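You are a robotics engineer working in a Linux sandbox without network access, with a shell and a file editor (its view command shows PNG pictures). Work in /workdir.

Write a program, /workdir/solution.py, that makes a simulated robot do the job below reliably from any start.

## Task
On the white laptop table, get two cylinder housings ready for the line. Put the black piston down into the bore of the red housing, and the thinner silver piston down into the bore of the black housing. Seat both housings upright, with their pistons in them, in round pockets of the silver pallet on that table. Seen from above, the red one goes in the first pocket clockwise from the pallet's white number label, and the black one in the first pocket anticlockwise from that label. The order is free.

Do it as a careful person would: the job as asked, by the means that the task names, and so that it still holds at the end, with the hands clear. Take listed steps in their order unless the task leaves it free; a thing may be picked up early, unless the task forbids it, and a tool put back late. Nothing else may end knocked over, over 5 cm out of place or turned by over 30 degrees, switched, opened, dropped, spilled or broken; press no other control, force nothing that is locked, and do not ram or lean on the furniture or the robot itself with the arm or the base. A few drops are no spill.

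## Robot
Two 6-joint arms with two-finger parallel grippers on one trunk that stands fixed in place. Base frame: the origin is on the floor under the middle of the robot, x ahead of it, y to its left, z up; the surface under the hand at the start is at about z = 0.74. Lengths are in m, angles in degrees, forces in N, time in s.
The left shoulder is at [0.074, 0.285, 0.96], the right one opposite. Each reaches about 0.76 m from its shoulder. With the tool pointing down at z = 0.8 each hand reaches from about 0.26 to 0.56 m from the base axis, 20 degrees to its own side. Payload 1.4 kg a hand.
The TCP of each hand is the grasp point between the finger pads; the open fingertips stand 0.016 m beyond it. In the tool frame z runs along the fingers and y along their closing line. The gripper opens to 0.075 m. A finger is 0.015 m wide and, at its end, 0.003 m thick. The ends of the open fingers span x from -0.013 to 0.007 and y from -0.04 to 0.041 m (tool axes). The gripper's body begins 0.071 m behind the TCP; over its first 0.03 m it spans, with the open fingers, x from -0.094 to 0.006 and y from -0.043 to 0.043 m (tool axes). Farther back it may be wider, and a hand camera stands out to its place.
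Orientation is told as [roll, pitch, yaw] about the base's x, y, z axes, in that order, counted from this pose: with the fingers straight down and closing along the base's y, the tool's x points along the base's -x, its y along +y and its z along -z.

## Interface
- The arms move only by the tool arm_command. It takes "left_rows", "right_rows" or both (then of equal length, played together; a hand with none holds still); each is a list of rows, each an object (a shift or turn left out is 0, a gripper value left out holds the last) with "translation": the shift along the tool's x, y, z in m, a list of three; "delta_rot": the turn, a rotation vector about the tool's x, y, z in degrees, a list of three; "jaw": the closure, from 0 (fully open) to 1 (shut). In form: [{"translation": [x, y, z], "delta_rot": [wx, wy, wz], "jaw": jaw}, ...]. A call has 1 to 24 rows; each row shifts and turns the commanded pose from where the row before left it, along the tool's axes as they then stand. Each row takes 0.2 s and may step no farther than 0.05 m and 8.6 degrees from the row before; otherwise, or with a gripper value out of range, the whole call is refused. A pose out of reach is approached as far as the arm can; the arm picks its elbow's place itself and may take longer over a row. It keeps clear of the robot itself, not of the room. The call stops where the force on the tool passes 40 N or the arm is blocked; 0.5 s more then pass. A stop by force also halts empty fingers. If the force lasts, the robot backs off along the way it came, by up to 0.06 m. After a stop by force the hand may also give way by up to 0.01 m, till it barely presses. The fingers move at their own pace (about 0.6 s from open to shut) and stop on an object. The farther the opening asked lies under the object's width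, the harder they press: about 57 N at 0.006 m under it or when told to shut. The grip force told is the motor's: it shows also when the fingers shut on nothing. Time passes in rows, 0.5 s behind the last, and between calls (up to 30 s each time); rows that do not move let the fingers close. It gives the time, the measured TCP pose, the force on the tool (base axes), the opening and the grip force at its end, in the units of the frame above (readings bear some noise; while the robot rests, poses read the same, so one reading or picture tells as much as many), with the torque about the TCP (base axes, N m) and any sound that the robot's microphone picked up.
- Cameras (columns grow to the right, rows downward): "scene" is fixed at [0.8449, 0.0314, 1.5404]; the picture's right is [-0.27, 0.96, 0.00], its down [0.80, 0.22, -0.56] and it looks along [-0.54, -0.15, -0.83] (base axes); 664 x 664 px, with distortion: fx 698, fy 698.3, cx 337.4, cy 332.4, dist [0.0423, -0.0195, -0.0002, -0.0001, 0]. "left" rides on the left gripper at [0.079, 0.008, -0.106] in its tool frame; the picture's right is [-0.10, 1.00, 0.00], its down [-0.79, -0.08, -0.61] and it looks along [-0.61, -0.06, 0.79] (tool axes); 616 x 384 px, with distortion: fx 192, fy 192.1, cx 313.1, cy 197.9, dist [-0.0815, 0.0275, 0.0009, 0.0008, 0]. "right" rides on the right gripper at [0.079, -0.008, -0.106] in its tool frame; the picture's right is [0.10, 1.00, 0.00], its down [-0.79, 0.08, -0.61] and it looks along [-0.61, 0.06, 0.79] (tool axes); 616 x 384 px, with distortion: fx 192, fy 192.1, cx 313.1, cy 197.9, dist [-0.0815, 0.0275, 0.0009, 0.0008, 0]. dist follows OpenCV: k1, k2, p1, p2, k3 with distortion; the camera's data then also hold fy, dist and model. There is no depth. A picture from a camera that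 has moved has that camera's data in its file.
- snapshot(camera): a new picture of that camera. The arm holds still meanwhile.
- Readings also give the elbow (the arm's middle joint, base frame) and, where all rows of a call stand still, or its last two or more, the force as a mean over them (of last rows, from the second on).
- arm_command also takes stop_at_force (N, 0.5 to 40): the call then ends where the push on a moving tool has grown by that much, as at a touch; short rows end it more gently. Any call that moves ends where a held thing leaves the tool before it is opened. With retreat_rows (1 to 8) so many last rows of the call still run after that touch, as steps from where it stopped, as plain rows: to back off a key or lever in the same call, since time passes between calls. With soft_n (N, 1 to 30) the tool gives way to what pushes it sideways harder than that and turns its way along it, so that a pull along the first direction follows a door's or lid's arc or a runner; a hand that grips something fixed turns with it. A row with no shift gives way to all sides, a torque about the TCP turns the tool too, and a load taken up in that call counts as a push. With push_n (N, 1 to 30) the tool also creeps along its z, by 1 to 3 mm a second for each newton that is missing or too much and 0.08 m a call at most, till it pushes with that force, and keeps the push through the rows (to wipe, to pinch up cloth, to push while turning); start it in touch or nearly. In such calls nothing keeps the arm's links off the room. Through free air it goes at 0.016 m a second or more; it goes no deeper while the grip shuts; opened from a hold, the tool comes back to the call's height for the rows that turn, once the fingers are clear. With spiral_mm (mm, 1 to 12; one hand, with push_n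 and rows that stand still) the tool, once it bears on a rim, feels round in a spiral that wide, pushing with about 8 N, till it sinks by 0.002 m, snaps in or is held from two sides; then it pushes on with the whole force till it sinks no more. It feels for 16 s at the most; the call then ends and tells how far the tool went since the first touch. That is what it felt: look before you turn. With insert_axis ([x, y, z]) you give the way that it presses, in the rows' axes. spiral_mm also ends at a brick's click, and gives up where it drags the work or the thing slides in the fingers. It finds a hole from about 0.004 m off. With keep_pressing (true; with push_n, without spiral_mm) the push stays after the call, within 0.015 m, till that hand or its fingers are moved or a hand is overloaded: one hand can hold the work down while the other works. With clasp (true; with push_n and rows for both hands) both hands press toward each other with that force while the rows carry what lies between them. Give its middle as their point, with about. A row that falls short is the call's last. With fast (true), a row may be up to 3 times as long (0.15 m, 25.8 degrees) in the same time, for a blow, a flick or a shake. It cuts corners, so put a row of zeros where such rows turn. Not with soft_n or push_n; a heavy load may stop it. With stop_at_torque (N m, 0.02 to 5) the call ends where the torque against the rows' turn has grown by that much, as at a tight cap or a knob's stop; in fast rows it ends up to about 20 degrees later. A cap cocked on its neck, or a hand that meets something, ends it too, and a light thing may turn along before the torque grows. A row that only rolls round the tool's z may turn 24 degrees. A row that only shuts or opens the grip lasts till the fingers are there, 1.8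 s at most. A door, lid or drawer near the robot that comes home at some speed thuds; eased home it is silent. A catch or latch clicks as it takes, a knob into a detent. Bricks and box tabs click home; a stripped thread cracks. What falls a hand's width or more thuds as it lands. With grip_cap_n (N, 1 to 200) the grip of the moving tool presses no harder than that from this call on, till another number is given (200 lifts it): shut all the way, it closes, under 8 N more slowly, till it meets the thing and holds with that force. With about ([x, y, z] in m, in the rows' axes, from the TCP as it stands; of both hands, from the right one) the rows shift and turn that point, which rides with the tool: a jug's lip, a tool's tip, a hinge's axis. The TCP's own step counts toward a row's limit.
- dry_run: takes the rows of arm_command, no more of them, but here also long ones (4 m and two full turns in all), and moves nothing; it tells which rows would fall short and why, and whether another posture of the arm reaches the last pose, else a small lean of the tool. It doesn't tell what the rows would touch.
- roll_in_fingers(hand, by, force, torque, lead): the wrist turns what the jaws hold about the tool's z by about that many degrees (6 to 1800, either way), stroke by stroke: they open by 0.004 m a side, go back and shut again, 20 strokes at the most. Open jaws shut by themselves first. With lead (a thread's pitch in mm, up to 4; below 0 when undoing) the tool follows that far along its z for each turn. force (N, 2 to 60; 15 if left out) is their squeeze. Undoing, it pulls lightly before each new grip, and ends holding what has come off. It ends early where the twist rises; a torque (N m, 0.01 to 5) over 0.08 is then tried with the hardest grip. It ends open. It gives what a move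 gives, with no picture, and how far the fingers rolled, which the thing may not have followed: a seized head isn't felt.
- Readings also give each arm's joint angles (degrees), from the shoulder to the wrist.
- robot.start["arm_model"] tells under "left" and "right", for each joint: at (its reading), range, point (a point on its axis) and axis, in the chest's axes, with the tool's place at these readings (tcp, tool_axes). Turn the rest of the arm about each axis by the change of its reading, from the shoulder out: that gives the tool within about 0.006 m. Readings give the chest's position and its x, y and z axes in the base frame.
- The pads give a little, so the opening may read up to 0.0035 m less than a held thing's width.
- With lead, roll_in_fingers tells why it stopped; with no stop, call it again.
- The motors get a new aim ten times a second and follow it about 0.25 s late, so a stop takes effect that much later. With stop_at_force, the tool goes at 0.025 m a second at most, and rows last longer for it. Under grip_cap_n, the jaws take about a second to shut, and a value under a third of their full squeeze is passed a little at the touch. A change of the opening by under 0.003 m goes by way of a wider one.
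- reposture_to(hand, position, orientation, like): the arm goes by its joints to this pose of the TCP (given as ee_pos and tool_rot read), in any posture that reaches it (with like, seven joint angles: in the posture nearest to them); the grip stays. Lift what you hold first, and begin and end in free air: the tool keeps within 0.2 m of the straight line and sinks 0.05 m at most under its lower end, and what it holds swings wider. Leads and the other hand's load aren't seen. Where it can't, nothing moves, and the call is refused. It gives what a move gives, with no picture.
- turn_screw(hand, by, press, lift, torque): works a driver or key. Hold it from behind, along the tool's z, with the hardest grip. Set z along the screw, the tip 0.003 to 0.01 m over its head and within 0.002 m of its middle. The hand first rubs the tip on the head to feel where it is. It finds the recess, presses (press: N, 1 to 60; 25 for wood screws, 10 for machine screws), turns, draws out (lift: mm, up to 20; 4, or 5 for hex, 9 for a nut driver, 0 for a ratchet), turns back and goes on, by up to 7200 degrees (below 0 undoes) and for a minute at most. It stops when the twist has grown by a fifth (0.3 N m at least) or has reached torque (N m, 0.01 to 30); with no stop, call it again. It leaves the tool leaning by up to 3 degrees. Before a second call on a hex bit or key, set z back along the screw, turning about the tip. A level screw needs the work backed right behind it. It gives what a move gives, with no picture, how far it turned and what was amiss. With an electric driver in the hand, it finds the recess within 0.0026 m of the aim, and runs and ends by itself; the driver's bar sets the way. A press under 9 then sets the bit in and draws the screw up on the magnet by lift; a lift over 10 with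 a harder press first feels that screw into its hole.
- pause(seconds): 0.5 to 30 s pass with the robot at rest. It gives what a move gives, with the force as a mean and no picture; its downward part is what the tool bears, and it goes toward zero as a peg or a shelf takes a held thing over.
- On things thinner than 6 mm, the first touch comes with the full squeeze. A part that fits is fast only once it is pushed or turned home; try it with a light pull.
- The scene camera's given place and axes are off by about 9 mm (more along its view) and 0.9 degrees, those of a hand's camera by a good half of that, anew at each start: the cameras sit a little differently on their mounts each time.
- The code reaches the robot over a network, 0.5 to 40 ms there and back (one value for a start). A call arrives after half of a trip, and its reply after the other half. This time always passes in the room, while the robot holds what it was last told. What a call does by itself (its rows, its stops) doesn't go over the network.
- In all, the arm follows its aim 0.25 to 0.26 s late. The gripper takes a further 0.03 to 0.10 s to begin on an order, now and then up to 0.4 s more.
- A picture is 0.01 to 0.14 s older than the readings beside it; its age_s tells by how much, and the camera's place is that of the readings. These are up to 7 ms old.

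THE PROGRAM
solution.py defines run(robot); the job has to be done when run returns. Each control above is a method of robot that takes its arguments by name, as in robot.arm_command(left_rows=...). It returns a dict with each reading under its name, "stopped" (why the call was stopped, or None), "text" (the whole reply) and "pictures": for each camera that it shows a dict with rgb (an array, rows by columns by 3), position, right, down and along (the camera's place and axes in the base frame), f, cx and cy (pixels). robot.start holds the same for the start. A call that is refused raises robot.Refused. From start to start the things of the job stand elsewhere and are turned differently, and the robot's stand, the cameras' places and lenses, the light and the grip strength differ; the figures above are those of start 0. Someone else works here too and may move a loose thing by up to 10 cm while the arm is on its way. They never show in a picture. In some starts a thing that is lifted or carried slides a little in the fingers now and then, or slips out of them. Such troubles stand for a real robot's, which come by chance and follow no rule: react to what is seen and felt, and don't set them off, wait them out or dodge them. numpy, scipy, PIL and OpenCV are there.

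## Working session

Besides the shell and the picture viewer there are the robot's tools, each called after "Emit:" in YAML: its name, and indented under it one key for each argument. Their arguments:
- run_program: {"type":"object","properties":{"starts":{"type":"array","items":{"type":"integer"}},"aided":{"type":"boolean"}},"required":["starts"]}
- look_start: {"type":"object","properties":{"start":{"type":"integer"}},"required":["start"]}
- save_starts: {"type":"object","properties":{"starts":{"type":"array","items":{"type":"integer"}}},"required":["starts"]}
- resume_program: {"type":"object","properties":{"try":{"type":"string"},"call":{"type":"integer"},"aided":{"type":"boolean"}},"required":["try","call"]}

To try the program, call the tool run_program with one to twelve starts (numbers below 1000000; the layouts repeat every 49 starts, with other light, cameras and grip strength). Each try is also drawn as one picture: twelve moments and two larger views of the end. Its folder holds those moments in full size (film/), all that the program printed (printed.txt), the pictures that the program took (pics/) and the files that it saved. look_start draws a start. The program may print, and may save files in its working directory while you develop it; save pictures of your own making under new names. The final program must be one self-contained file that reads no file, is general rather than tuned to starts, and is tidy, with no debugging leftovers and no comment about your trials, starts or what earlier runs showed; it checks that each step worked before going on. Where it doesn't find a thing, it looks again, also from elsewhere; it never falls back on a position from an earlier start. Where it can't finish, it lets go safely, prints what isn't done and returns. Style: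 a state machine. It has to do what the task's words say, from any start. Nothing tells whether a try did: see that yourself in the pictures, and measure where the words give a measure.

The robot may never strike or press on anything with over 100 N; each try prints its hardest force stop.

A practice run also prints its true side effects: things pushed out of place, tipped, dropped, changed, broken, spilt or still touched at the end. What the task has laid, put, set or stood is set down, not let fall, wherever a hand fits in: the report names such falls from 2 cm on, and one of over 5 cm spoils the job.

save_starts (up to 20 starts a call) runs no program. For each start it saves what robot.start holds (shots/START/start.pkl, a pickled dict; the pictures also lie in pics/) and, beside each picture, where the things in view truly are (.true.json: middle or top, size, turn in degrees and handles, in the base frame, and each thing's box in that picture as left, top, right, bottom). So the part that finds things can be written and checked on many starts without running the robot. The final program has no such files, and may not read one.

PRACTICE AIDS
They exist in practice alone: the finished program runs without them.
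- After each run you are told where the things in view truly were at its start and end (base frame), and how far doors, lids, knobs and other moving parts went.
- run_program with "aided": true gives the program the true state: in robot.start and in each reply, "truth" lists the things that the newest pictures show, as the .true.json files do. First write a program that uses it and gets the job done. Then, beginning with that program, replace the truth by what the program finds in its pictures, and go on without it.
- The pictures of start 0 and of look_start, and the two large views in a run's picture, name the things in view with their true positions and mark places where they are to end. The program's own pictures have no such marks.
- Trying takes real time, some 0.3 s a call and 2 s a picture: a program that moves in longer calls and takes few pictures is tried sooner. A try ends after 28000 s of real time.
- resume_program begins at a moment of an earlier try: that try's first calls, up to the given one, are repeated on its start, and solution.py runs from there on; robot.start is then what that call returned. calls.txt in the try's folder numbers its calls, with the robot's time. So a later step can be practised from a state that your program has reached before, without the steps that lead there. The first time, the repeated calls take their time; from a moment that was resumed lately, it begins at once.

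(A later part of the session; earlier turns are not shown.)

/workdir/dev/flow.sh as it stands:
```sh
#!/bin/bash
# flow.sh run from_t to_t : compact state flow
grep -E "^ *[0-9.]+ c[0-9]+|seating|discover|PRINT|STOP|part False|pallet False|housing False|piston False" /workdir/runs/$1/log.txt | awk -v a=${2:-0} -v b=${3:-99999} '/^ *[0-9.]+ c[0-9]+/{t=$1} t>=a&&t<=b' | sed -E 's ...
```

Emit:
run_program:
  starts: [202,196,17,176,172,42,43,194,203,204,205,206]
  aided: true

```text
start 202: the program ran to its end; ended at 260 s after 144 calls; force stops 0; side effects: none; picture: runs/035_start202/film.png
truly, at the start (base frame, m): large piston middle [0.668, -0.173, 0.752], turned -17.0 degrees; housing red top [0.477, -0.277, 0.743], turned -56.0 degrees; small piston middle [0.434, -0.378, 0.752], turned -90.0 degrees; housing black top [0.399, -0.31, 0.743], turned -76.0 degrees; large-bore housing middle [0.477, -0.277, 0.752], turned -66.0 degrees; fourth pocket of pallet 04 top [0.471, -0.009, 0.777], turned 28.0 degrees; small-bore housing middle [0.399, -0.31, 0.752], turned 18.0 degrees; second pocket of pallet 04 top [0.419, 0.089, 0.777], turned 28.0 degrees; network plug tab middle [0.308, -0.285, 0.765], turned to -0.0 degrees (shut 0.0, open 18.0); network plug middle [0.309, -0.285, 0.754], turned -137.0 degrees; laptop lid middle [0.323, -0.588, 0.869], turned to 125.1 degrees (shut 0.0, open 135.0); large-bore housing middle [0.481, -0.41, 0.752], turned 135.0 degrees; laptop middle [0.192, -0.448, 0.752], turned -137.0 degrees; network lead middle [0.479, -0.116, 0.745]; air shut-off valve middle [0.727, 0.55, 0.853], turned to 90.0 degrees (shut 0.0, open 90.0); emergency stop middle [0.537, 0.742, 0.87], slid to 0.0 (shut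 0.0, open 0.007)
truly, at the end (base frame, m): large piston middle [0.471, -0.01, 0.792], turned 14.0 degrees; housing red top [0.471, -0.009, 0.78], turned -23.0 degrees; small piston middle [0.418, 0.09, 0.792], turned -21.0 degrees; housing black top [0.418, 0.089, 0.78], turned -24.0 degrees; large-bore housing middle [0.471, -0.009, 0.789], turned -33.0 degrees; fourth pocket of pallet 04 top [0.471, -0.009, 0.777], turned 28.0 degrees; small-bore housing middle [0.418, 0.089, 0.789], turned 70.0 degrees; second pocket of pallet 04 top [0.419, 0.089, 0.777], turned 28.0 degrees; laptop lid middle [0.323, -0.588, 0.869], turned to 125.1 degrees (shut 0.0, open 135.0); laptop middle [0.192, -0.448, 0.752], turned -137.0 degrees; network plug tab middle [0.308, -0.285, 0.765], turned to -0.0 degrees (shut 0.0, open 18.0); network plug middle [0.309, -0.285, 0.754], turned -137.0 degrees; large-bore housing middle [0.481, -0.41, 0.752], turned 135.0 degrees
truly, parts that move: network plug tab turns from 0 (shut) to 18 (open) degrees: -0 at the start, -0 to -0 on the way, -0 at the end; laptop lid turns from 0 (shut) to 135 (open) degrees: 125.1 at the start, 125.1 to 125.1 on the way, 125.1 at the end; air shut-off valve turns from 0 (shut) to 90 (open) degrees: 90 at the start, 90 to 90 on the way, 90 at the end; emergency stop slides from 0 (shut) to 7 (open) mm: 0 at the start, 0 to 0 on the way, 0 at the end; main switch turns from 0 (shut) to 90 (open) degrees: 90 at the start, 90 to 90 on the way, 90 at the end; air pressure knob turns from 0 (shut) to 240 (open) degrees: 180 at the start, 180 to 180 on the way, 180 at the end
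Done: both housings are in their pockets, each with its piston.

start 196: the program ran to its end; ended at 247 s after 135 calls; force stops 0; side effects: none; picture: runs/035_start196/film.png
truly, at the start (base frame, m): large piston middle [0.654, -0.234, 0.752], turned -20.0 degrees; housing red top [0.497, -0.279, 0.743], turned -120.0 degrees; small piston middle [0.449, -0.339, 0.752], turned -133.0 degrees; housing black top [0.462, -0.214, 0.743], turned -99.0 degrees; large-bore housing middle [0.497, -0.279, 0.752], turned -130.0 degrees; fourth pocket of pallet 04 top [0.367, -0.044, 0.777], turned -20.0 degrees; small-bore housing middle [0.462, -0.214, 0.752], turned -5.0 degrees; second pocket of pallet 04 top [0.405, 0.061, 0.777], turned -20.0 degrees; carrier pallet middle [0.354, 0.021, 0.76], turned -20.0 degrees; network plug tab middle [0.308, -0.285, 0.765], turned to -0.0 degrees (shut 0.0, open 18.0); network plug middle [0.309, -0.285, 0.754], turned -137.0 degrees; large-bore housing middle [0.481, -0.41, 0.752], turned 135.0 degrees; laptop lid middle [0.323, -0.588, 0.869], turned to 125.1 degrees (shut 0.0, open 135.0); laptop middle [0.192, -0.448, 0.752], turned -137.0 degrees; network lead middle [0.479, -0.116, 0.745]
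truly, at the end (base frame, m): large piston middle [0.366, -0.045, 0.792], turned 9.0 degrees; housing red top [0.367, -0.044, 0.78], turned -80.0 degrees; small piston middle [0.405, 0.061, 0.792], turned -74.0 degrees; housing black top [0.405, 0.061, 0.78], turned -64.0 degrees; large-bore housing middle [0.367, -0.044, 0.789], turned -90.0 degrees; fourth pocket of pallet 04 top [0.367, -0.044, 0.777], turned -20.0 degrees; small-bore housing middle [0.405, 0.061, 0.789], turned 30.0 degrees; second pocket of pallet 04 top [0.405, 0.061, 0.777], turned -20.0 degrees; laptop lid middle [0.323, -0.588, 0.869], turned to 125.1 degrees (shut 0.0, open 135.0); laptop middle [0.192, -0.448, 0.752], turned -137.0 degrees; network plug tab middle [0.308, -0.285, 0.765], turned to -0.0 degrees (shut 0.0, open 18.0); network plug middle [0.309, -0.285, 0.754], turned -137.0 degrees; large-bore housing middle [0.481, -0.41, 0.752], turned 135.0 degrees
truly, parts that move: network plug tab turns from 0 (shut) to 18 (open) degrees: -0 at the start, -0 to -0 on the way, -0 at the end; laptop lid turns from 0 (shut) to 135 (open) degrees: 125.1 at the start, 125.1 to 125.1 on the way, 125.1 at the end; air pressure knob turns from 0 (shut) to 240 (open) degrees: 180 at the start, 180 to 180 on the way, 180 at the end
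Done: both housings are in their pockets, each with its piston.

start 17: the program ran to its end; ended at 395 s after 178 calls; force stops 0; side effects: none; picture: runs/035_start17/film.png
truly, at the start (base frame, m): large piston middle [0.618, -0.303, 0.752], turned 169.0 degrees; housing red top [0.524, -0.284, 0.743], turned 147.0 degrees; small piston middle [0.477, -0.419, 0.752], turned -40.0 degrees; housing black top [0.464, -0.256, 0.743], turned -4.0 degrees; large-bore housing middle [0.524, -0.284, 0.752], turned 137.0 degrees; fourth pocket of pallet 04 top [0.343, -0.027, 0.777], turned -93.0 degrees; small-bore housing middle [0.464, -0.256, 0.752], turned 90.0 degrees; second pocket of pallet 04 top [0.453, -0.033, 0.777], turned -93.0 degrees; laptop lid middle [0.358, -0.553, 0.869], turned to 125.1 degrees (shut 0.0, open 135.0); laptop middle [0.228, -0.413, 0.752], turned -137.0 degrees; carrier pallet middle [0.4, 0.004, 0.76], turned -93.0 degrees; network plug tab middle [0.344, -0.25, 0.765], turned to -0.0 degrees (shut 0.0, open 18.0); network plug middle [0.344, -0.25, 0.754], turned -137.0 degrees; charging plug middle [0.235, -0.597, 0.752], turned -137.0 degrees; large-bore housing middle [0.516, -0.375, 0.752], turned 135.0 degrees; network lead middle [0.514, -0.081, 0.745]
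truly, at the end (base frame, m): large piston middle [0.343, -0.027, 0.792], turned -144.0 degrees; housing red top [0.342, -0.028, 0.78], turned -166.0 degrees; small piston middle [0.453, -0.033, 0.792], turned -54.0 degrees; housing black top [0.453, -0.033, 0.78], turned 24.0 degrees; large-bore housing middle [0.342, -0.028, 0.789], turned -176.0 degrees; fourth pocket of pallet 04 top [0.343, -0.027, 0.777], turned -93.0 degrees; small-bore housing middle [0.453, -0.033, 0.789], turned 118.0 degrees; second pocket of pallet 04 top [0.454, -0.032, 0.777], turned -93.0 degrees; laptop lid middle [0.359, -0.554, 0.867], turned to 126.0 degrees (shut 0.0, open 135.0); laptop middle [0.228, -0.413, 0.752], turned -137.0 degrees; network plug tab middle [0.344, -0.25, 0.765], turned to -0.0 degrees (shut 0.0, open 18.0); network plug middle [0.344, -0.25, 0.754], turned -137.0 degrees; charging plug middle [0.235, -0.597, 0.752], turned -137.0 degrees
truly, parts that move: laptop lid turns from 0 (shut) to 135 (open) degrees: 125.1 at the start, 79.4 to 126 on the way, 126 at the end; network plug tab turns from 0 (shut) to 18 (open) degrees: -0 at the start, -0 to -0 on the way, -0 at the end; air pressure knob turns from 0 (shut) to 240 (open) degrees: 180 at the start, 180 to 180 on the way, 180 at the end
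Done: both housings are in their pockets, each with its piston.

start 176: the program ran to its end; ended at 248 s after 147 calls; force stops 0; side effects: none; picture: runs/035_start176/film.png
truly, at the start (base frame, m): large piston middle [0.683, -0.202, 0.752], turned -72.0 degrees; housing red top [0.675, -0.276, 0.743], turned 120.0 degrees; small piston middle [0.547, -0.356, 0.752], turned -124.0 degrees; housing black top [0.61, -0.344, 0.743], turned 53.0 degrees; large-bore housing middle [0.675, -0.276, 0.752], turned 110.0 degrees; fourth pocket of pallet 04 top [0.449, -0.05, 0.777], turned -34.0 degrees; small-bore housing middle [0.61, -0.344, 0.752], turned 147.0 degrees; second pocket of pallet 04 top [0.512, 0.042, 0.777], turned -34.0 degrees; laptop lid middle [0.394, -0.588, 0.869], turned to 125.1 degrees (shut 0.0, open 135.0); network plug tab middle [0.379, -0.285, 0.765], turned to -0.0 degrees (shut 0.0, open 18.0); laptop middle [0.263, -0.448, 0.752], turned -137.0 degrees; network plug middle [0.379, -0.285, 0.754], turned -137.0 degrees; carrier pallet middle [0.453, 0.016, 0.76], turned -34.0 degrees; large-bore housing middle [0.552, -0.41, 0.752], turned 135.0 degrees; charging lead middle [0.405, -0.689, 0.745]; network lead middle [0.549, -0.116, 0.745]
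truly, at the end (base frame, m): large piston middle [0.448, -0.05, 0.792], turned -45.0 degrees; housing red top [0.448, -0.05, 0.78], turned 149.0 degrees; small piston middle [0.511, 0.043, 0.792], turned -79.0 degrees; housing black top [0.512, 0.043, 0.78], turned 95.0 degrees; large-bore housing middle [0.448, -0.05, 0.789], turned 139.0 degrees; fourth pocket of pallet 04 top [0.449, -0.05, 0.777], turned -34.0 degrees; small-bore housing middle [0.512, 0.043, 0.789], turned -171.0 degrees; second pocket of pallet 04 top [0.512, 0.042, 0.777], turned -34.0 degrees; laptop lid middle [0.394, -0.588, 0.869], turned to 125.1 degrees (shut 0.0, open 135.0); laptop middle [0.263, -0.448, 0.752], turned -137.0 degrees; network plug tab middle [0.379, -0.285, 0.765], turned to -0.0 degrees (shut 0.0, open 18.0); network plug middle [0.379, -0.285, 0.754], turned -137.0 degrees
truly, parts that move: laptop lid turns from 0 (shut) to 135 (open) degrees: 125.1 at the start, 125.1 to 125.1 on the way, 125.1 at the end; network plug tab turns from 0 (shut) to 18 (open) degrees: -0 at the start, -0 to -0 on the way, -0 at the end; air pressure knob turns from 0 (shut) to 240 (open) degrees: 180 at the start, 180 to 180 on the way, 180 at the end
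Done: both housings are in their pockets, each with its piston.

start 172: the program ran to its end; ended at 264 s after 156 calls; force stops 0; side effects: none; picture: runs/035_start172/film.png
truly, at the start (base frame, m): large piston middle [0.664, -0.152, 0.752], turned -84.0 degrees; housing red top [0.479, -0.208, 0.743], turned 139.0 degrees; small piston middle [0.404, -0.255, 0.752], turned 148.0 degrees; housing black top [0.339, -0.114, 0.743], turned -135.0 degrees; large-bore housing middle [0.479, -0.208, 0.752], turned 129.0 degrees; fourth pocket of pallet 04 top [0.378, -0.01, 0.777], turned -27.0 degrees; small-bore housing middle [0.339, -0.114, 0.752], turned -41.0 degrees; second pocket of pallet 04 top [0.429, 0.089, 0.777], turned -27.0 degrees; network plug tab middle [0.308, -0.215, 0.765], turned to -0.0 degrees (shut 0.0, open 18.0); network plug middle [0.309, -0.214, 0.754], turned -137.0 degrees; carrier pallet middle [0.373, 0.055, 0.76], turned -27.0 degrees; laptop middle [0.192, -0.378, 0.752], turned -137.0 degrees; laptop lid middle [0.323, -0.518, 0.869], turned to 125.1 degrees (shut 0.0, open 135.0); large-bore housing middle [0.481, -0.339, 0.752], turned 135.0 degrees; network lead middle [0.479, -0.046, 0.745]; charging lead middle [0.334, -0.618, 0.745]
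truly, at the end (base frame, m): large piston middle [0.377, -0.01, 0.792], turned -72.0 degrees; housing red top [0.377, -0.01, 0.78], turned 147.0 degrees; small piston middle [0.43, 0.089, 0.792], turned -158.0 degrees; housing black top [0.43, 0.089, 0.78], turned -121.0 degrees; large-bore housing middle [0.377, -0.01, 0.789], turned 137.0 degrees; fourth pocket of pallet 04 top [0.378, -0.01, 0.777], turned -27.0 degrees; small-bore housing middle [0.43, 0.089, 0.789], turned -27.0 degrees; second pocket of pallet 04 top [0.429, 0.089, 0.777], turned -27.0 degrees; laptop lid middle [0.323, -0.518, 0.869], turned to 125.1 degrees (shut 0.0, open 135.0); laptop middle [0.192, -0.378, 0.752], turned -137.0 degrees; network plug middle [0.309, -0.214, 0.754], turned -137.0 degrees; charging lead middle [0.334, -0.618, 0.745]; large-bore housing middle [0.481, -0.339, 0.752], turned 135.0 degrees
truly, parts that move: network plug tab turns from 0 (shut) to 18 (open) degrees: -0 at the start, -0 to -0 on the way, -0 at the end; laptop lid turns from 0 (shut) to 135 (open) degrees: 125.1 at the start, 125.1 to 125.1 on the way, 125.1 at the end; air pressure knob turns from 0 (shut) to 240 (open) degrees: 180 at the start, 180 to 180 on the way, 180 at the end
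Done: both housings are in their pockets, each with its piston.

start 42: the program ran to its end; ended at 949 s after 288 calls; force stops 0; side effects: none; picture: runs/035_start42/film.png
truly, at the start (base frame, m): large piston middle [0.726, -0.059, 0.752], turned -19.0 degrees; housing red top [0.646, -0.111, 0.743], turned -135.0 degrees; small piston middle [0.52, -0.387, 0.752], turned 127.0 degrees; housing black top [0.588, -0.289, 0.743], turned 161.0 degrees; large-bore housing middle [0.646, -0.111, 0.752], turned -145.0 degrees; fourth pocket of pallet 04 top [0.441, 0.016, 0.777], turned -47.0 degrees; small-bore housing middle [0.588, -0.289, 0.752], turned -106.0 degrees; second pocket of pallet 04 top [0.522, 0.092, 0.777], turned -47.0 degrees; network plug tab middle [0.379, -0.215, 0.765], turned to -0.0 degrees (shut 0.0, open 18.0); network plug middle [0.379, -0.214, 0.754], turned -137.0 degrees; laptop middle [0.263, -0.378, 0.752], turned -137.0 degrees; laptop lid middle [0.394, -0.518, 0.869], turned to 125.1 degrees (shut 0.0, open 135.0); large-bore housing middle [0.552, -0.339, 0.752], turned 135.0 degrees; network lead middle [0.549, -0.046, 0.745]; carrier pallet middle [0.458, 0.079, 0.76], turned -47.0 degrees
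truly, at the end (base frame, m): large piston middle [0.444, 0.017, 0.792], turned -19.0 degrees; housing red top [0.444, 0.018, 0.78], turned -108.0 degrees; small piston middle [0.485, -0.371, 0.746], turned -18.0 degrees; housing black top [0.524, 0.096, 0.78], turned -125.0 degrees; large-bore housing middle [0.444, 0.018, 0.789], turned -118.0 degrees; fourth pocket of pallet 04 top [0.445, 0.018, 0.777], turned -45.0 degrees; small-bore housing middle [0.524, 0.096, 0.789], turned -31.0 degrees; second pocket of pallet 04 top [0.524, 0.095, 0.777], turned -45.0 degrees; laptop lid middle [0.394, -0.518, 0.868], turned to 125.5 degrees (shut 0.0, open 135.0); laptop middle [0.263, -0.378, 0.752], turned -137.0 degrees; network plug tab middle [0.379, -0.215, 0.765], turned to -0.0 degrees (shut 0.0, open 18.0)
truly, parts that move: network plug tab turns from 0 (shut) to 18 (open) degrees: -0 at the start, -0 to -0 on the way, -0 at the end; laptop lid turns from 0 (shut) to 135 (open) degrees: 125.1 at the start, 80.7 to 125.5 on the way, 125.5 at the end; air pressure knob turns from 0 (shut) to 240 (open) degrees: 180 at the start, 180 to 180 on the way, 180 at the end
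grip: stopped in row 1 (right hand): the held thing left the tool; the commanded pose is now the measured one
Not done: the silver piston is not in its place.

start 43: the program ran to its end; ended at 339 s after 168 calls; force stops 0; side effects: none; picture: runs/035_start43/film.png
truly, at the start (base frame, m): large piston middle [0.681, -0.257, 0.752], turned 155.0 degrees; housing red top [0.59, -0.295, 0.743], turned 39.0 degrees; small piston middle [0.518, -0.48, 0.752], turned -155.0 degrees; housing black top [0.459, -0.245, 0.743], turned -116.0 degrees; large-bore housing middle [0.59, -0.295, 0.752], turned 29.0 degrees; fourth pocket of pallet 04 top [0.415, 0.091, 0.777], turned 130.0 degrees; small-bore housing middle [0.459, -0.245, 0.752], turned -22.0 degrees; second pocket of pallet 04 top [0.33, 0.02, 0.777], turned 130.0 degrees; network plug tab middle [0.379, -0.285, 0.765], turned to -0.0 degrees (shut 0.0, open 18.0); network plug middle [0.379, -0.285, 0.754], turned -137.0 degrees; carrier pallet middle [0.394, 0.029, 0.76], turned 130.0 degrees; laptop middle [0.263, -0.448, 0.752], turned -137.0 degrees; laptop lid middle [0.394, -0.588, 0.869], turned to 125.1 degrees (shut 0.0, open 135.0); large-bore housing middle [0.552, -0.41, 0.752], turned 135.0 degrees; network lead middle [0.549, -0.116, 0.745]; charging lead middle [0.405, -0.689, 0.745]
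truly, at the end (base frame, m): large piston middle [0.414, 0.09, 0.792], turned -161.0 degrees; housing red top [0.414, 0.091, 0.78], turned 87.0 degrees; small piston middle [0.33, 0.019, 0.792], turned -152.0 degrees; housing black top [0.33, 0.019, 0.78], turned -51.0 degrees; large-bore housing middle [0.414, 0.091, 0.789], turned 77.0 degrees; fourth pocket of pallet 04 top [0.415, 0.091, 0.777], turned 130.0 degrees; small-bore housing middle [0.33, 0.019, 0.789], turned 43.0 degrees; second pocket of pallet 04 top [0.33, 0.02, 0.777], turned 130.0 degrees; laptop lid middle [0.395, -0.59, 0.867], turned to 126.3 degrees (shut 0.0, open 135.0); laptop middle [0.263, -0.448, 0.752], turned -137.0 degrees; network plug tab middle [0.379, -0.285, 0.765], turned to -0.0 degrees (shut 0.0, open 18.0); network plug middle [0.379, -0.285, 0.754], turned -137.0 degrees
truly, parts that move: network plug tab turns from 0 (shut) to 18 (open) degrees: -0 at the start, -0 to -0 on the way, -0 at the end; laptop lid turns from 0 (shut) to 135 (open) degrees: 125.1 at the start, 80.8 to 126.3 on the way, 126.3 at the end; air pressure knob turns from 0 (shut) to 240 (open) degrees: 180 at the start, 180 to 180 on the way, 180 at the end
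Done: both housings are in their pockets, each with its piston.

start 194: the program ran to its end; ended at 386 s after 187 calls; force stops 0; side effects: none; picture: runs/035_start194/film.png
truly, at the start (base frame, m): large piston middle [0.624, -0.069, 0.752], turned -151.0 degrees; housing red top [0.637, -0.152, 0.743], turned 170.0 degrees; small piston middle [0.438, -0.416, 0.752], turned -40.0 degrees; housing black top [0.468, -0.095, 0.743], turned -85.0 degrees; large-bore housing middle [0.637, -0.152, 0.752], turned 160.0 degrees; fourth pocket of pallet 04 top [0.405, 0.142, 0.777], turned 134.0 degrees; small-bore housing middle [0.468, -0.095, 0.752], turned 9.0 degrees; second pocket of pallet 04 top [0.325, 0.065, 0.777], turned 134.0 degrees; network plug tab middle [0.308, -0.215, 0.765], turned to -0.0 degrees (shut 0.0, open 18.0); carrier pallet middle [0.388, 0.078, 0.76], turned 134.0 degrees; network plug middle [0.309, -0.214, 0.754], turned -137.0 degrees; laptop middle [0.192, -0.378, 0.752], turned -137.0 degrees; network lead middle [0.479, -0.046, 0.745]; laptop lid middle [0.323, -0.518, 0.869], turned to 125.1 degrees (shut 0.0, open 135.0); large-bore housing middle [0.481, -0.339, 0.752], turned 135.0 degrees
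truly, at the end (base frame, m): large piston middle [0.404, 0.14, 0.792], turned -128.0 degrees; housing red top [0.404, 0.141, 0.78], turned -153.0 degrees; small piston middle [0.324, 0.064, 0.792], turned -12.0 degrees; housing black top [0.324, 0.064, 0.78], turned -59.0 degrees; large-bore housing middle [0.404, 0.141, 0.789], turned -163.0 degrees; fourth pocket of pallet 04 top [0.405, 0.142, 0.777], turned 134.0 degrees; small-bore housing middle [0.324, 0.064, 0.789], turned 35.0 degrees; second pocket of pallet 04 top [0.325, 0.065, 0.777], turned 134.0 degrees; laptop lid middle [0.323, -0.518, 0.869], turned to 125.1 degrees (shut 0.0, open 135.0); laptop middle [0.192, -0.378, 0.752], turned -137.0 degrees; network plug middle [0.309, -0.214, 0.754], turned -137.0 degrees; charging lead middle [0.334, -0.618, 0.745]; large-bore housing middle [0.481, -0.339, 0.752], turned 135.0 degrees
truly, parts that move: network plug tab turns from 0 (shut) to 18 (open) degrees: -0 at the start, -0 to -0 on the way, -0 at the end; laptop lid turns from 0 (shut) to 135 (open) degrees: 125.1 at the start, 78.5 to 125.1 on the way, 125.1 at the end; air pressure knob turns from 0 (shut) to 240 (open) degrees: 180 at the start, 180 to 180 on the way, 180 at the end
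Done: both housings are in their pockets, each with its piston.

start 203: the program ran to its end; ended at 293 s after 159 calls; force stops 0; side effects: none; picture: runs/035_start203/film.png
truly, at the start (base frame, m): large piston middle [0.643, -0.154, 0.752], turned -27.0 degrees; housing red top [0.706, -0.18, 0.743], turned -29.0 degrees; small piston middle [0.511, -0.275, 0.752], turned 59.0 degrees; housing black top [0.57, -0.255, 0.743], turned -171.0 degrees; large-bore housing middle [0.706, -0.18, 0.752], turned -39.0 degrees; fourth pocket of pallet 04 top [0.486, 0.01, 0.777], turned -6.0 degrees; small-bore housing middle [0.57, -0.255, 0.752], turned -77.0 degrees; second pocket of pallet 04 top [0.497, 0.12, 0.777], turned -6.0 degrees; network plug tab middle [0.379, -0.215, 0.765], turned to -0.0 degrees (shut 0.0, open 18.0); network plug middle [0.379, -0.214, 0.754], turned -137.0 degrees; laptop middle [0.263, -0.378, 0.752], turned -137.0 degrees; carrier pallet middle [0.457, 0.069, 0.76], turned -6.0 degrees; laptop lid middle [0.394, -0.518, 0.869], turned to 125.1 degrees (shut 0.0, open 135.0); large-bore housing middle [0.552, -0.339, 0.752], turned 135.0 degrees; network lead middle [0.549, -0.046, 0.745]
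truly, at the end (base frame, m): large piston middle [0.492, 0.013, 0.792], turned -2.0 degrees; housing red top [0.492, 0.014, 0.78], turned -2.0 degrees; small piston middle [0.499, 0.125, 0.792], turned -178.0 degrees; housing black top [0.499, 0.126, 0.78], turned -116.0 degrees; large-bore housing middle [0.492, 0.014, 0.789], turned -12.0 degrees; fourth pocket of pallet 04 top [0.493, 0.014, 0.777], turned -3.0 degrees; small-bore housing middle [0.499, 0.126, 0.789], turned -22.0 degrees; second pocket of pallet 04 top [0.499, 0.125, 0.777], turned -3.0 degrees; laptop lid middle [0.394, -0.518, 0.869], turned to 125.1 degrees (shut 0.0, open 135.0); laptop middle [0.263, -0.378, 0.752], turned -137.0 degrees; network plug tab middle [0.379, -0.215, 0.765], turned to -0.0 degrees (shut 0.0, open 18.0); network plug middle [0.379, -0.214, 0.754], turned -137.0 degrees
truly, parts that move: network plug tab turns from 0 (shut) to 18 (open) degrees: -0 at the start, -0 to -0 on the way, -0 at the end; laptop lid turns from 0 (shut) to 135 (open) degrees: 125.1 at the start, 125.1 to 125.1 on the way, 125.1 at the end; air pressure knob turns from 0 (shut) to 240 (open) degrees: 180 at the start, 180 to 180 on the way, 180 at the end
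Done: both housings are in their pockets, each with its piston.

start 204: the program ran to its end; ended at 273 s after 147 calls; force stops 0; side effects: none; picture: runs/035_start204/film.png
truly, at the start (base frame, m): large piston middle [0.714, -0.096, 0.752], turned -177.0 degrees; housing red top [0.58, -0.279, 0.743], turned -59.0 degrees; small piston middle [0.524, -0.438, 0.752], turned 98.0 degrees; housing black top [0.444, -0.175, 0.743], turned -90.0 degrees; large-bore housing middle [0.58, -0.279, 0.752], turned -69.0 degrees; fourth pocket of pallet 04 top [0.426, -0.037, 0.777], turned 12.0 degrees; small-bore housing middle [0.444, -0.175, 0.752], turned 4.0 degrees; second pocket of pallet 04 top [0.402, 0.072, 0.777], turned 12.0 degrees; carrier pallet middle [0.381, 0.011, 0.76], turned 12.0 degrees; network plug tab middle [0.344, -0.25, 0.765], turned to -0.0 degrees (shut 0.0, open 18.0); network plug middle [0.344, -0.25, 0.754], turned -137.0 degrees; laptop middle [0.228, -0.413, 0.752], turned -137.0 degrees; laptop lid middle [0.358, -0.553, 0.869], turned to 125.1 degrees (shut 0.0, open 135.0); network lead middle [0.514, -0.081, 0.745]; large-bore housing middle [0.516, -0.375, 0.752], turned 135.0 degrees
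truly, at the end (base frame, m): large piston middle [0.426, -0.037, 0.792], turned -169.0 degrees; housing red top [0.425, -0.037, 0.78], turned -23.0 degrees; small piston middle [0.402, 0.071, 0.792], turned -136.0 degrees; housing black top [0.402, 0.071, 0.78], turned -37.0 degrees; large-bore housing middle [0.425, -0.037, 0.789], turned -33.0 degrees; fourth pocket of pallet 04 top [0.426, -0.037, 0.777], turned 12.0 degrees; small-bore housing middle [0.402, 0.071, 0.789], turned 57.0 degrees; second pocket of pallet 04 top [0.402, 0.072, 0.777], turned 12.0 degrees; laptop lid middle [0.358, -0.553, 0.869], turned to 125.1 degrees (shut 0.0, open 135.0); laptop middle [0.228, -0.413, 0.752], turned -137.0 degrees; network plug tab middle [0.344, -0.25, 0.765], turned to -0.0 degrees (shut 0.0, open 18.0); network plug middle [0.344, -0.25, 0.754], turned -137.0 degrees; large-bore housing middle [0.516, -0.375, 0.752], turned 135.0 degrees
truly, parts that move: network plug tab turns from 0 (shut) to 18 (open) degrees: -0 at the start, -0 to -0 on the way, -0 at the end; laptop lid turns from 0 (shut) to 135 (open) degrees: 125.1 at the start, 125.1 to 125.1 on the way, 125.1 at the end; air pressure knob turns from 0 (shut) to 240 (open) degrees: 180 at the start, 180 to 180 on the way, 180 at the end
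Done: both housings are in their pockets, each with its piston.

start 205: the program ran to its end; ended at 275 s after 147 calls; force stops 0; side effects: none; picture: runs/035_start205/film.png
truly, at the start (base frame, m): large piston middle [0.61, -0.204, 0.752], turned 57.0 degrees; housing red top [0.588, -0.293, 0.743], turned 112.0 degrees; small piston middle [0.51, -0.245, 0.752], turned -127.0 degrees; housing black top [0.357, -0.058, 0.743], turned -12.0 degrees; large-bore housing middle [0.588, -0.293, 0.752], turned 102.0 degrees; fourth pocket of pallet 04 top [0.293, 0.047, 0.777], turned 138.0 degrees; small-bore housing middle [0.357, -0.058, 0.752], turned 82.0 degrees; second pocket of pallet 04 top [0.219, -0.035, 0.777], turned 138.0 degrees; carrier pallet middle [0.281, -0.018, 0.76], turned 138.0 degrees; network plug tab middle [0.344, -0.25, 0.765], turned to -0.0 degrees (shut 0.0, open 18.0); network plug middle [0.344, -0.25, 0.754], turned -137.0 degrees; laptop middle [0.228, -0.413, 0.752], turned -137.0 degrees; laptop lid middle [0.358, -0.553, 0.869], turned to 125.1 degrees (shut 0.0, open 135.0); network lead middle [0.514, -0.081, 0.745]; large-bore housing middle [0.516, -0.375, 0.752], turned 135.0 degrees
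truly, at the end (base frame, m): large piston middle [0.293, 0.047, 0.792], turned 106.0 degrees; housing red top [0.293, 0.046, 0.78], turned -153.0 degrees; small piston middle [0.218, -0.036, 0.792], turned -29.0 degrees; housing black top [0.219, -0.036, 0.78], turned 53.0 degrees; large-bore housing middle [0.293, 0.046, 0.789], turned -163.0 degrees; fourth pocket of pallet 04 top [0.293, 0.047, 0.777], turned 138.0 degrees; small-bore housing middle [0.219, -0.036, 0.789], turned 147.0 degrees; second pocket of pallet 04 top [0.219, -0.035, 0.777], turned 138.0 degrees; laptop lid middle [0.358, -0.553, 0.869], turned to 125.1 degrees (shut 0.0, open 135.0); laptop middle [0.228, -0.413, 0.752], turned -137.0 degrees; network plug tab middle [0.344, -0.25, 0.765], turned to -0.0 degrees (shut 0.0, open 18.0); network plug middle [0.344, -0.25, 0.754], turned -137.0 degrees; large-bore housing middle [0.516, -0.375, 0.752], turned 135.0 degrees
truly, parts that move: network plug tab turns from 0 (shut) to 18 (open) degrees: -0 at the start, -0 to -0 on the way, -0 at the end; laptop lid turns from 0 (shut) to 135 (open) degrees: 125.1 at the start, 125.1 to 125.1 on the way, 125.1 at the end; air pressure knob turns from 0 (shut) to 240 (open) degrees: 180 at the start, 180 to 180 on the way, 180 at the end
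Done: both housings are in their pockets, each with its piston.

start 206: the program ran to its end; ended at 259 s after 143 calls; force stops 0; side effects: none; picture: runs/035_start206/film.png
truly, at the start (base frame, m): large piston middle [0.679, -0.218, 0.752], turned 137.0 degrees; housing red top [0.503, -0.272, 0.743], turned 166.0 degrees; small piston middle [0.547, -0.246, 0.752], turned -133.0 degrees; housing black top [0.474, -0.144, 0.743], turned 92.0 degrees; large-bore housing middle [0.503, -0.272, 0.752], turned 156.0 degrees; fourth pocket of pallet 04 top [0.35, 0.072, 0.777], turned -156.0 degrees; small-bore housing middle [0.474, -0.144, 0.752], turned -174.0 degrees; second pocket of pallet 04 top [0.396, -0.03, 0.777], turned -156.0 degrees; laptop lid middle [0.358, -0.553, 0.869], turned to 125.1 degrees (shut 0.0, open 135.0); network plug tab middle [0.344, -0.25, 0.765], turned to -0.0 degrees (shut 0.0, open 18.0); carrier pallet middle [0.404, 0.035, 0.76], turned -156.0 degrees; network plug middle [0.344, -0.25, 0.754], turned -137.0 degrees; laptop middle [0.228, -0.413, 0.752], turned -137.0 degrees; large-bore housing middle [0.516, -0.375, 0.752], turned 135.0 degrees; network lead middle [0.514, -0.081, 0.745]; paper sheet middle [0.757, -0.335, 0.74]
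truly, at the end (base frame, m): large piston middle [0.349, 0.071, 0.792], turned -179.0 degrees; housing red top [0.35, 0.071, 0.78], turned -146.0 degrees; small piston middle [0.395, -0.029, 0.792], turned -39.0 degrees; housing black top [0.395, -0.03, 0.78], turned 135.0 degrees; large-bore housing middle [0.35, 0.071, 0.789], turned -156.0 degrees; fourth pocket of pallet 04 top [0.35, 0.072, 0.777], turned -156.0 degrees; small-bore housing middle [0.395, -0.03, 0.789], turned -131.0 degrees; second pocket of pallet 04 top [0.396, -0.029, 0.777], turned -156.0 degrees; laptop lid middle [0.358, -0.553, 0.869], turned to 125.1 degrees (shut 0.0, open 135.0); laptop middle [0.228, -0.413, 0.752], turned -137.0 degrees; network plug tab middle [0.344, -0.25, 0.765], turned to -0.0 degrees (shut 0.0, open 18.0); network plug middle [0.344, -0.25, 0.754], turned -137.0 degrees
truly, parts that move: laptop lid turns from 0 (shut) to 135 (open) degrees: 125.1 at the start, 125.1 to 125.1 on the way, 125.1 at the end; network plug tab turns from 0 (shut) to 18 (open) degrees: -0 at the start, -0 to -0 on the way, -0 at the end; air pressure knob turns from 0 (shut) to 240 (open) degrees: 180 at the start, 180 to 180 on the way, 180 at the end
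Done: both housings are in their pockets, each with its piston.
```

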